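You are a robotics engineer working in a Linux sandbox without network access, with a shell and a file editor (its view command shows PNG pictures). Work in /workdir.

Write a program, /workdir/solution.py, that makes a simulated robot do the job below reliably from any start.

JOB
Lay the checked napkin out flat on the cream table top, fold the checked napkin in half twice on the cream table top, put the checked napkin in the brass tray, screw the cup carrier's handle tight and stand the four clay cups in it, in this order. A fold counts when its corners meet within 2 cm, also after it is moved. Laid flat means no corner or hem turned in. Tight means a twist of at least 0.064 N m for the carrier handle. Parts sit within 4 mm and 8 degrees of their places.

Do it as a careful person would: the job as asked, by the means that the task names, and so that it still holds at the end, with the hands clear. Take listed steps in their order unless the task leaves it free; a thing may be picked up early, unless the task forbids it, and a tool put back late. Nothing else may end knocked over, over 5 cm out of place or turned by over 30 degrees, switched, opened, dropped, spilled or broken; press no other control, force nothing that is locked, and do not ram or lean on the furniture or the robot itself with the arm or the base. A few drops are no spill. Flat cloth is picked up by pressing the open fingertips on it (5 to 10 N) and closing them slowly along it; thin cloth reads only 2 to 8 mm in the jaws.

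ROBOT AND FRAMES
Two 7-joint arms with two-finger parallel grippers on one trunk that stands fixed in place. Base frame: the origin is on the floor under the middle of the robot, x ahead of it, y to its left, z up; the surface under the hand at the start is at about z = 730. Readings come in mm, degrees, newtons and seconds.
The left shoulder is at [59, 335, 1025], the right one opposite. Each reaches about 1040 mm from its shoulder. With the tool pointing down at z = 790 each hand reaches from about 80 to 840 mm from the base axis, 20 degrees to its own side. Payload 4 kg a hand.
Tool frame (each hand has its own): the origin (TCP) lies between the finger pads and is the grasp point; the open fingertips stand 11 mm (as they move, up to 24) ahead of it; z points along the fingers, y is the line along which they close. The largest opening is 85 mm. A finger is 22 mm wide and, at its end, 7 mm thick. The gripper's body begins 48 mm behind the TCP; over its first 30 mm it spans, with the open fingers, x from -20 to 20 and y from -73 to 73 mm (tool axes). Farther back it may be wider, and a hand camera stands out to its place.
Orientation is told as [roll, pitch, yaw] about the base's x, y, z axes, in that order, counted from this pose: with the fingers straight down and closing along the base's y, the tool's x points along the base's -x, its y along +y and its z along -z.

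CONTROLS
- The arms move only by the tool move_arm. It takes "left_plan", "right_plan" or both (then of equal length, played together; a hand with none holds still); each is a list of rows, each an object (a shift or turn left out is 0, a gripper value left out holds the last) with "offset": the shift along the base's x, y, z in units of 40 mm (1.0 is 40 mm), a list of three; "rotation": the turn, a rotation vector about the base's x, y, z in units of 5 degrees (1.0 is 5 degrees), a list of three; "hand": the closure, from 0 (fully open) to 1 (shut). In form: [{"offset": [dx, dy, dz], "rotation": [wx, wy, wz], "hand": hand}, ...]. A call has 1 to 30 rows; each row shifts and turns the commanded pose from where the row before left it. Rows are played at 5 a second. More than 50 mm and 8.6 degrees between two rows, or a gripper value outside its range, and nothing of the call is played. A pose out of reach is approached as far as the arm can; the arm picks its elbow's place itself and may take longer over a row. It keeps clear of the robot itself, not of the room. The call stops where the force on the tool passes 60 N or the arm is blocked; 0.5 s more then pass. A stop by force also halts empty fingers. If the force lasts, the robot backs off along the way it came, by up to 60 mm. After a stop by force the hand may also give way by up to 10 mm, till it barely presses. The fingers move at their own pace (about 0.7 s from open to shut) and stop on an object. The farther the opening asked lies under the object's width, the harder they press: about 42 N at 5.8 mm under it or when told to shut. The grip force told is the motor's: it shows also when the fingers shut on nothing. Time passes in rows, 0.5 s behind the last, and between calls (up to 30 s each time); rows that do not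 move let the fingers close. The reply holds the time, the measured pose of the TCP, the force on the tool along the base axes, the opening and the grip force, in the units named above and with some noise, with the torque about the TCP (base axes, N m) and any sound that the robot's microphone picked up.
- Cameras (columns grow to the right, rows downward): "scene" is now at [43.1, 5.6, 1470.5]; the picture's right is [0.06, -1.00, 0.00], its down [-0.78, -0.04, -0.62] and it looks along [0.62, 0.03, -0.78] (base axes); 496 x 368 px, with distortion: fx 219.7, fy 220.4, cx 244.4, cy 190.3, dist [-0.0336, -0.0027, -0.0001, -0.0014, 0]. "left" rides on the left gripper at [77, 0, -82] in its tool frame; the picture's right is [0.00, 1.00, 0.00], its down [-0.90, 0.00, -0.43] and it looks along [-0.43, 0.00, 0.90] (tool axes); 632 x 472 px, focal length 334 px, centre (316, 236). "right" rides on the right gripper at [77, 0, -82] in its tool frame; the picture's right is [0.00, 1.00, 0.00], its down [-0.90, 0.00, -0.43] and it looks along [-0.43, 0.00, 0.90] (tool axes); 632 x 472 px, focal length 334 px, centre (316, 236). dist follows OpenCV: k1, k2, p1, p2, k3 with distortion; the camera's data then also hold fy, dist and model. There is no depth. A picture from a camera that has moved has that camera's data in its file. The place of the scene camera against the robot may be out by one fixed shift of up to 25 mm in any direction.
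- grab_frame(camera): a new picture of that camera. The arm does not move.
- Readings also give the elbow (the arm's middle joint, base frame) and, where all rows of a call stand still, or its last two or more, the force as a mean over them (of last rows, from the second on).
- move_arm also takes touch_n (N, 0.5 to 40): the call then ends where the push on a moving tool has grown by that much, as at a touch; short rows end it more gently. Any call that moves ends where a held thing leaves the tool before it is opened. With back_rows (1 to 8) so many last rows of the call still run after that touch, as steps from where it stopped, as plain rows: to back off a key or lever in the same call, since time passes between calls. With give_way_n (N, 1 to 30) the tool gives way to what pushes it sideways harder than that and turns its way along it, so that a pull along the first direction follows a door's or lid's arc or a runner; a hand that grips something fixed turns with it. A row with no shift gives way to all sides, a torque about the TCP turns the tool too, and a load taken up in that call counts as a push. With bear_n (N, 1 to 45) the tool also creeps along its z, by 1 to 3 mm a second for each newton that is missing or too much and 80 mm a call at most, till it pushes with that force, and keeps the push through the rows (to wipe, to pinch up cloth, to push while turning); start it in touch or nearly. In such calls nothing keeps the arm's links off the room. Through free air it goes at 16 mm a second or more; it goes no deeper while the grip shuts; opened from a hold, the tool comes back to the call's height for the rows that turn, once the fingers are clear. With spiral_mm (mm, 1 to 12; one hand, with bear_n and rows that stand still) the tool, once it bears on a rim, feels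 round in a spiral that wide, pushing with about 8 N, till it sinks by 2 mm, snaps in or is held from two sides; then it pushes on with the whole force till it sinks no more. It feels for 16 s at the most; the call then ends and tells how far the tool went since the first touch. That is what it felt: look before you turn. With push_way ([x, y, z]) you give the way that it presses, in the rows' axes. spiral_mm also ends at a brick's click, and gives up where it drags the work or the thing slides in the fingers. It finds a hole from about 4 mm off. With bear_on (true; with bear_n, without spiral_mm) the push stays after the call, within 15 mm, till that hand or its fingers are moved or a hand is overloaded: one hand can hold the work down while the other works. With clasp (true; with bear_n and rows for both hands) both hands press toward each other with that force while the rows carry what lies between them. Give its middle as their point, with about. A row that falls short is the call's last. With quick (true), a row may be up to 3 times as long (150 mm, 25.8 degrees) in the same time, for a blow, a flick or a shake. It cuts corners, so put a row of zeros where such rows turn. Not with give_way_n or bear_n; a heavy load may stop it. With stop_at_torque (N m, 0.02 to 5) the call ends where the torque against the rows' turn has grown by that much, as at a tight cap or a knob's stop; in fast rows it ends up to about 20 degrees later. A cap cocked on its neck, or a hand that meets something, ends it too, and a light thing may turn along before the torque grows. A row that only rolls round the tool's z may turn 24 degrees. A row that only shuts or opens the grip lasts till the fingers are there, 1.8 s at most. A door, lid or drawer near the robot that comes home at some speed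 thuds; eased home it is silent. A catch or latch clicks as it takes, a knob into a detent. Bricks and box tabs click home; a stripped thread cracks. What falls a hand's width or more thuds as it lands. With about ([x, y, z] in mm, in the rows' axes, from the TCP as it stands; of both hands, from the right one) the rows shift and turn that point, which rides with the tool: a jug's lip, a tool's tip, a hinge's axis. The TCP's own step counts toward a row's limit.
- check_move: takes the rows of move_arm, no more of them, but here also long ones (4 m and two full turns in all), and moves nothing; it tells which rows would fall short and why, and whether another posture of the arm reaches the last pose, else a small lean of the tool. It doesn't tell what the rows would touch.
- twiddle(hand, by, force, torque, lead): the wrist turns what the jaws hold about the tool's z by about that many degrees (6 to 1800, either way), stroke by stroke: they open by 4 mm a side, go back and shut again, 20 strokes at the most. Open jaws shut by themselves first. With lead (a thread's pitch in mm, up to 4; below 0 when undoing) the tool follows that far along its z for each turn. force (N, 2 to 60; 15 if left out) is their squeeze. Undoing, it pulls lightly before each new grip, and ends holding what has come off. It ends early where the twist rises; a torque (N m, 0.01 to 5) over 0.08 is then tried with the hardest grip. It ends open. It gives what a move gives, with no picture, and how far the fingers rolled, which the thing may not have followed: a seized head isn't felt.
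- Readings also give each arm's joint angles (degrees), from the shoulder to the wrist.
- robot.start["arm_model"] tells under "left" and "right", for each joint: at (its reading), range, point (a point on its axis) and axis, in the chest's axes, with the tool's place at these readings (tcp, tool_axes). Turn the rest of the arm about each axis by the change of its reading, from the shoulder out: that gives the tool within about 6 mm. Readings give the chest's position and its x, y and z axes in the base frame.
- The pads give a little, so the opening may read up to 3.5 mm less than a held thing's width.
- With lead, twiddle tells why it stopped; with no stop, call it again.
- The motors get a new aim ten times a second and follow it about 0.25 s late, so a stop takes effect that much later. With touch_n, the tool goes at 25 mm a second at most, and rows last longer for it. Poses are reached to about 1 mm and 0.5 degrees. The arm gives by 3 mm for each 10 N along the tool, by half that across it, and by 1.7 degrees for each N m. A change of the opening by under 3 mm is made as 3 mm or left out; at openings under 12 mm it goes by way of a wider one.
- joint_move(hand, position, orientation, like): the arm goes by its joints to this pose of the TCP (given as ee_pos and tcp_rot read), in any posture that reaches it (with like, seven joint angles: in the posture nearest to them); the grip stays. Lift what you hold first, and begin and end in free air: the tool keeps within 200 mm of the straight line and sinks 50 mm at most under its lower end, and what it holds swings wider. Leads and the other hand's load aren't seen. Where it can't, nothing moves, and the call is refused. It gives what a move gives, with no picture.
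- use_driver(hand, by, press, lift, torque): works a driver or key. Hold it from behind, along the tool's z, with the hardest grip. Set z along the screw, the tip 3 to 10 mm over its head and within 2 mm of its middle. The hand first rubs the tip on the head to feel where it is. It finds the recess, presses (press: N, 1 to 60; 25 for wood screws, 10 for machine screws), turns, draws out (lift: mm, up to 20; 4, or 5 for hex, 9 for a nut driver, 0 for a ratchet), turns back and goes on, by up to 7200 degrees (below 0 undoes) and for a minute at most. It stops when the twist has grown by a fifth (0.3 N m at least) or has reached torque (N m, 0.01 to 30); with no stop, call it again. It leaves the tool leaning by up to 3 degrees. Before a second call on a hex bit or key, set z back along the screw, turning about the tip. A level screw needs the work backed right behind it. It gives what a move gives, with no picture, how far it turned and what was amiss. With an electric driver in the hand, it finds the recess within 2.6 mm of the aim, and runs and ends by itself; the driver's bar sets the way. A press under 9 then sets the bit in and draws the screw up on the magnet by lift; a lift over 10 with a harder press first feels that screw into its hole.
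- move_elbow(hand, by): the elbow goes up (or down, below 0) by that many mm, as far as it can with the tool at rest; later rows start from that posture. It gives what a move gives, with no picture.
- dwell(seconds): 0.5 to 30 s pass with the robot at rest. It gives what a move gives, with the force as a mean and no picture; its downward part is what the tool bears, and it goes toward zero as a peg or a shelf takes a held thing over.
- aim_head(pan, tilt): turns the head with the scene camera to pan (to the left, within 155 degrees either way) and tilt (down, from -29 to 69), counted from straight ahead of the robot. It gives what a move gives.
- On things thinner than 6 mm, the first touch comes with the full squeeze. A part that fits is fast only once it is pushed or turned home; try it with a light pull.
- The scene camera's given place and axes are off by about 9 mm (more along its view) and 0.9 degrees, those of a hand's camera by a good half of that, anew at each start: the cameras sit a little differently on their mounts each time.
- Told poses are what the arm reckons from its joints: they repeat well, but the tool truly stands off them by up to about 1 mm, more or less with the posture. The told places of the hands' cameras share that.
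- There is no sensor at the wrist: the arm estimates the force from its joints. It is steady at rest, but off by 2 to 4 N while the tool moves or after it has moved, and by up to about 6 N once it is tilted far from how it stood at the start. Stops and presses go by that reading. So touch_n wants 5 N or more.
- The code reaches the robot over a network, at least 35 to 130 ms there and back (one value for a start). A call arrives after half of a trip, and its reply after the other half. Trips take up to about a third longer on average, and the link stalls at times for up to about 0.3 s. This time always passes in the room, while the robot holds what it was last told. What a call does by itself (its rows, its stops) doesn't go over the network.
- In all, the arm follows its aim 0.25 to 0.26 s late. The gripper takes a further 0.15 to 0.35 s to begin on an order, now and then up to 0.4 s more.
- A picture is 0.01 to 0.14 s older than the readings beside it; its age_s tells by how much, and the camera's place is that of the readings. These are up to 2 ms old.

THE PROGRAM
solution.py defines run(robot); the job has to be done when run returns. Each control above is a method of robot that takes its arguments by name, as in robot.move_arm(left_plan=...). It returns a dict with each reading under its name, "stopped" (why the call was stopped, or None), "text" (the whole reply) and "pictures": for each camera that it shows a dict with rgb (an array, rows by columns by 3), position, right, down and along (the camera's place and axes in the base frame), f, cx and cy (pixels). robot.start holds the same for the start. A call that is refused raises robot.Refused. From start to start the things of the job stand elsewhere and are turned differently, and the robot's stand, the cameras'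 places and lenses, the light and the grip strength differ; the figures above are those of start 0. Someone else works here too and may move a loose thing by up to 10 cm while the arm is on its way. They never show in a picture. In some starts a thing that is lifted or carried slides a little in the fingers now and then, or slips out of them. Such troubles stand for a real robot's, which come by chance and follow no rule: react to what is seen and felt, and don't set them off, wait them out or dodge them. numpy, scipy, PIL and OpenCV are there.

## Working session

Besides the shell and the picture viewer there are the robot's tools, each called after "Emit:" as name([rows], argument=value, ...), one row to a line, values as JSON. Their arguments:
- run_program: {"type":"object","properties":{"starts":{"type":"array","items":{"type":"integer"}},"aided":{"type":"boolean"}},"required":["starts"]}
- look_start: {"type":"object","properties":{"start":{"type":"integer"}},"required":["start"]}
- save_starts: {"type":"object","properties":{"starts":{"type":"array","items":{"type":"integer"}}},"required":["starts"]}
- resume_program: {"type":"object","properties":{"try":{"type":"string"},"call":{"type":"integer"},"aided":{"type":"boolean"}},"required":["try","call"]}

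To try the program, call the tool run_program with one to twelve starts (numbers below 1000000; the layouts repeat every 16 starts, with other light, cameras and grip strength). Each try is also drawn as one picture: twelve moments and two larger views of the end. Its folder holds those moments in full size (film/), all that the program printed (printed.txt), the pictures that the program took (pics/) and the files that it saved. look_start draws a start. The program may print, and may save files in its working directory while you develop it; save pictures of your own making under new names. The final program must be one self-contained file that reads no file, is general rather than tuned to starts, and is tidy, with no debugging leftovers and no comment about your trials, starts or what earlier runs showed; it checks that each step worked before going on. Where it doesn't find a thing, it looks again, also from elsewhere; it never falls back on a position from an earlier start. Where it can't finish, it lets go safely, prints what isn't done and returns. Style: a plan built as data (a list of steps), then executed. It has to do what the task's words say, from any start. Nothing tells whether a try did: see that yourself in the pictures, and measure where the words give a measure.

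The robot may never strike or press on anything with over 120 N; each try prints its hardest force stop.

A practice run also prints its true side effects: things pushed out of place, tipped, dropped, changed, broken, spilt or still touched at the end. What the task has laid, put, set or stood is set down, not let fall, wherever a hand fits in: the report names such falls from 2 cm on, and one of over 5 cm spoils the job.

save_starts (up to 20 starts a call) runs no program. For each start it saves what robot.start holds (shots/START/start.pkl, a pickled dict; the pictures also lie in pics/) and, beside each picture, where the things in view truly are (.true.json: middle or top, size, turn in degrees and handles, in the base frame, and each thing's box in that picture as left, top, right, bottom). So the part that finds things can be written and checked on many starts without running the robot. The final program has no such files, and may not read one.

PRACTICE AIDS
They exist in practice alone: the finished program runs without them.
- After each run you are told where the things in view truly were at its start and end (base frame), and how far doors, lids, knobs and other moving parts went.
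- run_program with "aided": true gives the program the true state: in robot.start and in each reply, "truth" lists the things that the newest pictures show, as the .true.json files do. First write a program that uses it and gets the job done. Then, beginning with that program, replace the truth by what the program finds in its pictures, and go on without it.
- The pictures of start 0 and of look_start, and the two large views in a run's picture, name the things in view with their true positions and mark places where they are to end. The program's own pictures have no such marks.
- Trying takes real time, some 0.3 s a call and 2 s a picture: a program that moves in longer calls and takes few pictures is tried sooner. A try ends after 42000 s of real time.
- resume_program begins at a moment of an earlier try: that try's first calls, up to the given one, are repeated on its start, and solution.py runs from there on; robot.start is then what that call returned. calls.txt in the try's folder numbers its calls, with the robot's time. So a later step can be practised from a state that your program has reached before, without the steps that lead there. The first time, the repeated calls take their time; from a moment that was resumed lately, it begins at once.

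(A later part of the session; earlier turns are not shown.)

View /workdir/viz/a.png

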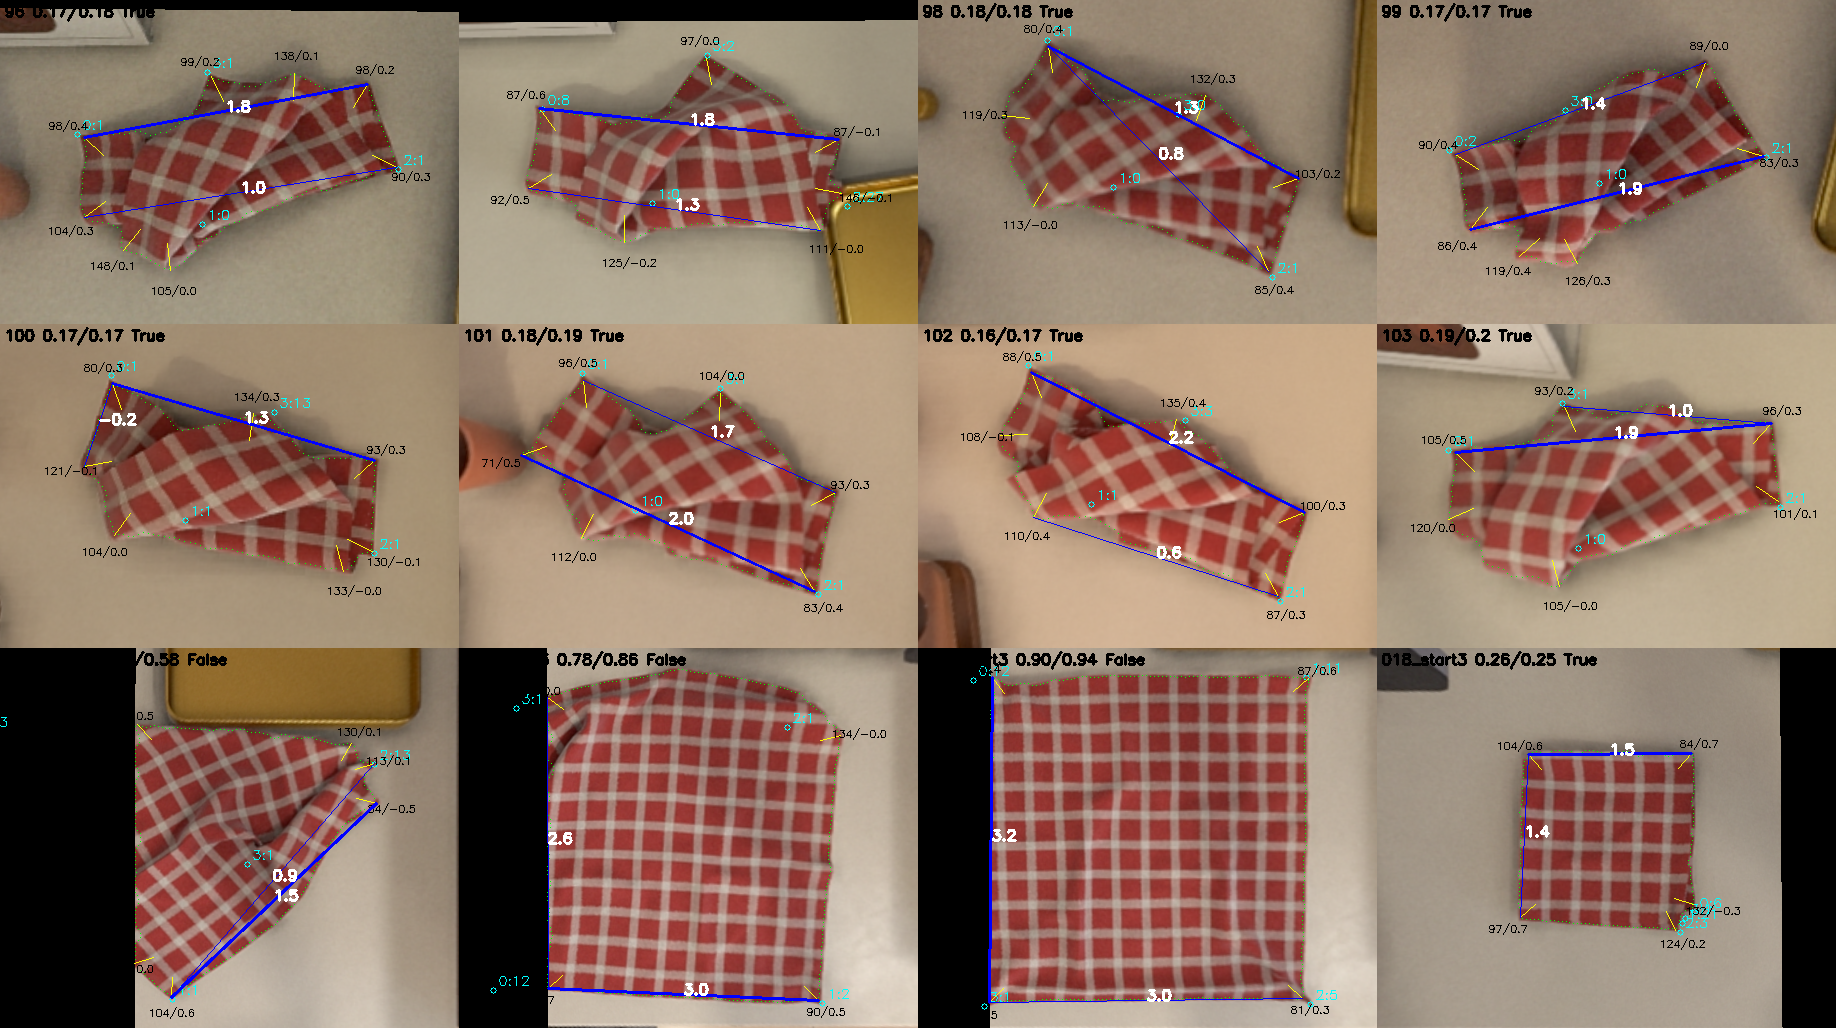

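```bash
cd /workdir; ls; ls src tools runs; wc -l src/*.py
```

```text
pics
runs
shots
solution.py
src
start0
tools
viz
runs:
002_start3
003_start3
003_start5
004_start19
004_start3
004_start35
004_start51
004_start67
004_start83
005_start51
007_start22
007_start3
008_start22
008_start3
009_start3
010_start3
011_start3
012_start3
013_start3
014_start3
015_start3
016_start3
017_start3
018_start3
019_start3
020_start3
021_start3
022_start3
023_start3
024_start3
025_start100
025_start101
025_start102
025_start103
025_start96
025_start97
025_start98
025_start99

src:
__pycache__
dev.py
dev2.py
exp.py
find.py
motion.py
sight.py

tools:
bundles.py
data.py
fitfinger.py
fitfinger2.py
kin.py
nap_end.py
nap_sheet.py
napview.py
rect.py
sheet.py
stack.py
testfind.py
truth_summary.py
   76 src/dev.py
   35 src/dev2.py
   17 src/exp.py
  290 src/find.py
  224 src/motion.py
  113 src/sight.py
  755 total
```

```bash
cd /workdir; cat src/motion.py src/sight.py
```

```text
from dataclasses import dataclass, replace
from itertools import combinations, product

import numpy as np
from scipy.spatial.transform import Rotation

# --- Robot geometry (mm, degrees) ---
LEFT, RIGHT = "left", "right"
SHOULDER = {LEFT: np.array([60.0, 335.0, 1025.0]), RIGHT: np.array([60.0, -335.0, 1025.0])}
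UPPER_ARM, FOREARM, WRIST_TO_TIP = 421.0, 314.4, 333.0
TCP_TO_TIP = 23.5                       # with the jaws nearly shut
CAMERA = np.array([77.0, 0.0, -105.5])  # from the fingertips, tool axes
TOOL_DOWN = np.diag([-1.0, 1.0, -1.0])
UP = np.array([0.0, 0.0, 1.0])
OPEN, SHUT = 85.0, 0.0
ROWS_PER_S, ROWS_PER_CALL = 5.0, 30


class Trouble(Exception):
    """A step did not work out."""


def unit(v):
    v = np.asarray(v, float)
    return v / max(np.linalg.norm(v), 1e-9)


def heading(degrees):
    """Level unit vector with that azimuth."""
    return np.array([np.cos(np.radians(degrees)), np.sin(np.radians(degrees)), 0.0])


def azimuth(v):
    return float(np.degrees(np.arctan2(v[1], v[0])))


def wrap(degrees, period=360.0):
    return (degrees + period / 2) % period - period / 2


def at_height(p, z):
    return np.array([p[0], p[1], z], float)


def apart(p, q):
    """Level distance of two points."""
    return float(np.hypot(p[0] - q[0], p[1] - q[1]))


def closure(width):
    return float(np.interp(width, [0, 9.5, 16.8, 33.8, 42.3, 85.1], [1, 0.9, 0.8, 0.6, 0.5, 0]))


@dataclass(frozen=True)
class Pose:
    """A hand's place: the point between the shut fingertips, the yaw, and the lean
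    (a level vector in degrees, toward where the fingers point). The hand camera
    looks along the yaw's heading; the jaws close across it."""
    tip: np.ndarray
    yaw: float
    lean: np.ndarray = (0.0, 0.0, 0.0)
    width: float = None

    def axes(self):
        tilt = Rotation.from_rotvec([self.lean[1], -self.lean[0], 0], degrees=True)
        return (tilt * Rotation.from_euler("z", self.yaw, degrees=True)).as_matrix() @ TOOL_DOWN

    def tcp(self):
        return np.asarray(self.tip, float) - TCP_TO_TIP * self.axes()[:, 2]

    def but(self, **changes):
        return replace(self, **changes)

    def shifted(self, by):
        return replace(self, tip=np.asarray(self.tip, float) + by)


def hand_blocks(width):
    """The hand as blocks, each given by its eight corners from the fingertips (tool axes)."""
    half, end = width / 2, np.interp(width, [35, 60, OPEN], [0, -4, -12])
    finger = [((-11, 11), (half, half + 11), (end - 38, end)),
              ((-14, 14), (half, half + 24), (end - 62, end - 30)),
              ((-19, 19), (half / 2, 63 + width / 8), (-115, end - 60))]
    spans = finger + [(x, (-y[1], -y[0]), z) for x, y, z in finger]
    spans += [((-20, 20), (-30, 30), (-115, -71)), ((-39, 39), (-43, 43), (-200, -101)),
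              ((-58, -33), (-17, 17), (-145, -101)), ((62, 100), (-14, 14), (-135, -97))]
    return np.array([list(product(*span)) for span in spans], float)


def arm_azimuth(side, pose):
    """Azimuth of the wrist from its shoulder."""
    return azimuth(pose.tip - WRIST_TO_TIP * pose.axes()[:, 2] - SHOULDER[side])


def wrist_margin(side, pose):
    """Degrees left before the last joint ends (the camera then faces its own shoulder)."""
    return abs(wrap(pose.yaw - arm_azimuth(side, pose))) - 5


def posture(side, pose):
    """Rough joint angles for the pose with the elbow straight up; None if out of reach."""
    along = pose.axes()[:, 2]
    arm = pose.tip - WRIST_TO_TIP * along - SHOULDER[side]
    span = np.linalg.norm(arm)
    if not 260 < span < 724:
        return None
    bend = np.degrees(np.arccos((span ** 2 - UPPER_ARM ** 2 - FOREARM ** 2) / (2 * UPPER_ARM * FOREARM)))
    lift = np.degrees(np.arccos(arm[2] / span) - np.arcsin(FOREARM * np.sin(np.radians(bend)) / span))
    slope = np.radians(lift + bend)
    forearm = np.sin(slope) * heading(azimuth(arm)) + np.cos(slope) * UP
    cock = np.degrees(np.arccos(forearm @ along))
    if cock > 108:
        return None
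    mirror = -1 if side == LEFT else 1
    roll = wrap(pose.yaw - azimuth(arm) - 180)
    return [float(q) for q in (mirror * azimuth(arm), lift, 0, bend, 0, cock, mirror * roll)]


def reachable(side, pose, toward=None):
    """The pose, leaning outward (or along `toward`) as much as the reach asks for."""
    outward = heading(azimuth(pose.tip - SHOULDER[side]))
    way = outward if toward is None else toward * np.sign(toward @ outward)
    for extra in np.arange(0, 46, 1.5):
        leaning = pose.but(lean=np.asarray(pose.lean) + extra * way)
        if posture(side, leaning):
            return leaning
    raise Trouble(f"{np.round(pose.tip).tolist()} is out of the {side} hand's reach")


@dataclass
class Leg:
    """One straight stretch for one hand or both."""
    goals: dict
    speed: float = 240.0
    rows: int = 1


class Rig:
    """Moves the arms and keeps the newest readings."""

    def __init__(self, robot):
        self.robot = robot
        self.reading = robot.start

    def call(self, control, **arguments):
        reply = getattr(self.robot, control)(**arguments)
        if "left_ee_pos" in reply:
            self.reading = reply
        return reply

    def width(self, side):
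        return self.reading[f"{side}_width"]

    def pose(self, side):
        """The measured pose, its yaw counted through the last joint's range."""
        turn = Rotation.from_euler("xyz", self.reading[f"{side}_tcp_rot"], degrees=True)
        along = turn.apply(-UP)
        lean = unit(at_height(along, 0)) * np.degrees(np.arccos(np.clip(-along[2], -1, 1)))
        upright = Rotation.from_rotvec([-lean[1], lean[0], 0], degrees=True) * turn
        pose = Pose(np.array(self.reading[f"{side}_ee_pos"]) + TCP_TO_TIP * along,
                    azimuth(upright.apply([1, 0, 0])), lean)
        roll = self.reading[f"{side}_joint angles"][6] * (-1 if side == LEFT else 1)
        wound = arm_azimuth(side, pose) + 180 + roll
        return pose.but(yaw=wound + wrap(pose.yaw - wound))

    def rows(self, legs):
        """The rows of move_arm that lead through these legs."""
        now = {side: self.pose(side) for leg in legs for side in leg.goals}
        plans = {side: [] for side in now}
        widths = {side: self.width(side) for side in now}
        for leg in legs:
            goals, count = dict(now), leg.rows
            for side, goal in leg.goals.items():
                middle = arm_azimuth(side, goal) + 180
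                goal = goals[side] = goal.but(yaw=middle + wrap(goal.yaw - middle))
                tilt = np.linalg.norm(np.subtract(goal.lean, now[side].lean))
                way = np.linalg.norm(goal.tip - now[side].tip) + TCP_TO_TIP * np.radians(tilt)
                turn = np.hypot(goal.yaw - now[side].yaw, tilt)
                count = max(count, way * ROWS_PER_S / leg.speed, turn / 8.4)
            count = int(np.ceil(count))
            for side, start in now.items():
                goal, last = goals[side], start
                for share in np.arange(1, count + 1) / count:
                    here = Pose(start.tip + share * (goal.tip - start.tip),
                                start.yaw + share * (goal.yaw - start.yaw),
                                start.lean + share * np.subtract(goal.lean, start.lean))
                    turn = Rotation.from_matrix(here.axes() @ last.axes().T).as_rotvec(degrees=True)
                    row = {"offset": ((here.tcp() - last.tcp()) / 40).tolist(),
                           "rotation": (turn / 5).tolist()}
                    if goal.width is not None:
                        row["hand"] = closure(widths[side] + share * (goal.width - widths[side]))
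                    plans[side].append(row)
                    last = here
                if goal.width is not None:
                    widths[side] = goal.width
                now[side] = last
        return plans

    def move(self, *legs, **options):
        """Plays the legs; returns why the arms were stopped, or None."""
        plans = self.rows(legs)
        for first in range(0, len(next(iter(plans.values()))), ROWS_PER_CALL):
            part = {f"{side}_plan": rows[first:first + ROWS_PER_CALL] for side, rows in plans.items()}
            stopped = self.call("move_arm", **part, **options)["stopped"]
            if stopped:
                return stopped
        return None

    def swing(self, side, pose):
        """Takes a free hand to the pose by its joints, ending with the elbow up."""
        turn = Rotation.from_matrix(pose.axes() @ TOOL_DOWN).as_euler("xyz", degrees=True)
        return self.call("joint_move", hand=side, position=pose.tcp().tolist(),
                         orientation=turn.tolist(), like=posture(side, pose))["stopped"]


def looking(side, target, height, yaw=180.0):
    """The pose with the camera that high over the target and the fingers out of the way."""
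    for tilt in range(13, 45, 3):
        pose = Pose(np.zeros(3), yaw, -tilt * heading(yaw), OPEN)
        sight = pose.axes() @ [-np.sin(np.radians(13)), 0, np.cos(np.radians(13))]
        pose = pose.but(tip=np.asarray(target) - height * sight - pose.axes() @ CAMERA)
        if posture(side, pose):
            return pose
    return reachable(side, pose)
import cv2
import numpy as np
from scipy.ndimage import gaussian_filter1d, minimum_filter1d
from scipy.optimize import least_squares
from scipy.spatial.transform import Rotation

from motion import *

# --- Cameras ---


class View:
    """A picture with its camera; `mount` corrects the told place (shift and turn, camera axes)."""

    def __init__(self, picture, mount=np.zeros(6)):
        self.picture = picture
        self.rgb = np.asarray(picture["rgb"], np.float32)
        told = np.array([picture["right"], picture["down"], picture["along"]], float).T
        told = Rotation.from_matrix(told).as_matrix()
        self.position = np.array(picture["position"], float) + told @ mount[:3]
        self.axes = told @ Rotation.from_rotvec(mount[3:], degrees=True).as_matrix()
        self.focal = np.array([picture["f"], picture.get("fy", picture["f"])])
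        self.centre = np.array([picture["cx"], picture["cy"]]) - 0.5
        self.lens = picture.get("dist")

    def project(self, points):
        local = (np.asarray(points, float) - self.position) @ self.axes
        flat = local[..., :2] / np.maximum(local[..., 2:], 1e-3)
        if self.lens is not None:
            spread = np.minimum((flat ** 2).sum(-1, keepdims=True), 4)
            flat = flat * (1 + self.lens[0] * spread + self.lens[1] * spread ** 2)
        return flat * self.focal + self.centre


def sample(image, pixels, outside=np.nan):
    """The image's values at the pixels (..., 2)."""
    grid = np.asarray(pixels, np.float32).reshape(-1, pixels.shape[-2], 2)
    values = cv2.remap(image, grid, None, cv2.INTER_LINEAR, borderValue=(outside,) * 4)
    return values.reshape(pixels.shape[:-1] + image.shape[2:])


def edge_steps(image, pixels, normals, reach):
    """How far along each normal the image rises most steeply, and how steeply."""
    steps = np.arange(-reach - 1, reach + 1.1, 0.5)
    profile = sample(image, pixels[:, None] + steps[:, None] * normals[:, None])
    rise = np.nan_to_num(profile[:, 4:] - profile[:, :-4])
    best = np.clip(rise.argmax(1), 1, rise.shape[1] - 2)
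    before, peak, after = (rise[np.arange(len(best)), best + k] for k in (-1, 0, 1))
    fine = np.clip((after - before) / np.maximum(4 * peak - 2 * before - 2 * after, 1e-6), -1, 1)
    return steps[2:-2][best] + 0.5 * fine, peak


def fit_edges(image, outline, guess, spread, contrast, reaches=(6, 3, 2)):
    """Fits parameters so that the outline lies on the image's edges. outline(parameters) gives
    the pixels and their normals toward the higher side; spread is how far each parameter may
    stray. Returns the parameters and the share of the outline that lies on an edge."""
    fitted = np.array(guess, float)
    for reach in reaches:
        pixels, normals = outline(fitted)
        steps, rises = edge_steps(image, pixels, normals, reach)
        weights = np.clip(rises / contrast, 0, 1) ** 2
        found = pixels + steps[:, None] * normals

        def misses(parameters):
            return ((outline(parameters)[0] - found) * normals).sum(1)

        fitted = least_squares(lambda p: np.r_[weights * misses(p), (p - guess) / spread * 0.3],
                               fitted, loss="cauchy", f_scale=reach / 4, x_scale=spread, max_nfev=12).x
    return fitted, float(np.mean((np.abs(misses(fitted)) < 1.2) & (weights > 0.5)))


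def edge_pixels(view, points, along, higher):
    """Pixels of edge points, and their normals toward the side that `higher` points to."""
    pixels = view.project(points)
    tangents = view.project(points + along) - pixels
    normals = tangents[:, ::-1] * [1, -1] / np.linalg.norm(tangents, axis=1, keepdims=True)
    sides = np.sign(((view.project(points + higher) - pixels) * normals).sum(1, keepdims=True))
    return pixels, normals * sides


def open_finger_edges():
    """Points on the edges of the fully opened fingers (tool axes), with the edges' directions
    and the directions toward their brighter sides."""
    edges = [((10.9, 43.8, -22), (10.9, 43.8, 5), (0, 1, 0), 12),
             ((10.9, 49.1, -22), (10.9, 49.1, 2), (0, -1, 0), 12),
             ((10.9, 44.8, -25.8), (10.9, 48.1, -25.8), (0, 0, 1), 6),
             ((-10.85, 42.5, -16), (-10.85, 42.5, 6), (-1, 0, 0), 12),
             ((6, 42.5, 11.45), (-6, 42.5, 11.45), (0, 0, 1), 8),
             ((8, 42.5, -25.7), (-8, 42.5, -25.7), (0, 0, 1), 8)]
    rows = [np.array([point, unit(np.subtract(end, start)), brighter]) * [1, finger, 1]
            for finger in (1, -1) for start, end, brighter, count in edges
            for point in np.linspace(start, end, count)]
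    return np.array(rows).transpose(1, 0, 2)


def brightness(view):
    return np.log(cv2.GaussianBlur(view.rgb.mean(2), (0, 0), 0.8) + 8)


def find_mount(picture, pose):
    """How a hand camera truly sits, from where it sees its open fingers; None if unsure."""
    points, along, brighter = open_finger_edges() @ pose.axes().T
    points += pose.tcp()
    view = View(picture)
    image = brightness(view)
    normals = 3 * edge_pixels(view, points, along, brighter)[1]
    shifts = np.mgrid[-14:15, -14:15, -24:25:2].reshape(3, -1).T
    pixels = view.project(points - (shifts @ view.axes.T)[:, None])
    rises = np.nan_to_num(sample(image, pixels + normals) - sample(image, pixels - normals))
    guess = np.r_[shifts[np.clip(rises, -0.25, 0.25).sum(1).argmax()], 0, 0, 0]
    mount, share = fit_edges(image, lambda m: edge_pixels(View(picture, m), points, along, brighter),
                             guess, np.array([3, 3, 6, 0.4, 0.4, 0.4]), 0.15, (5, 3, 2))
    return mount if share > 0.75 else None
```

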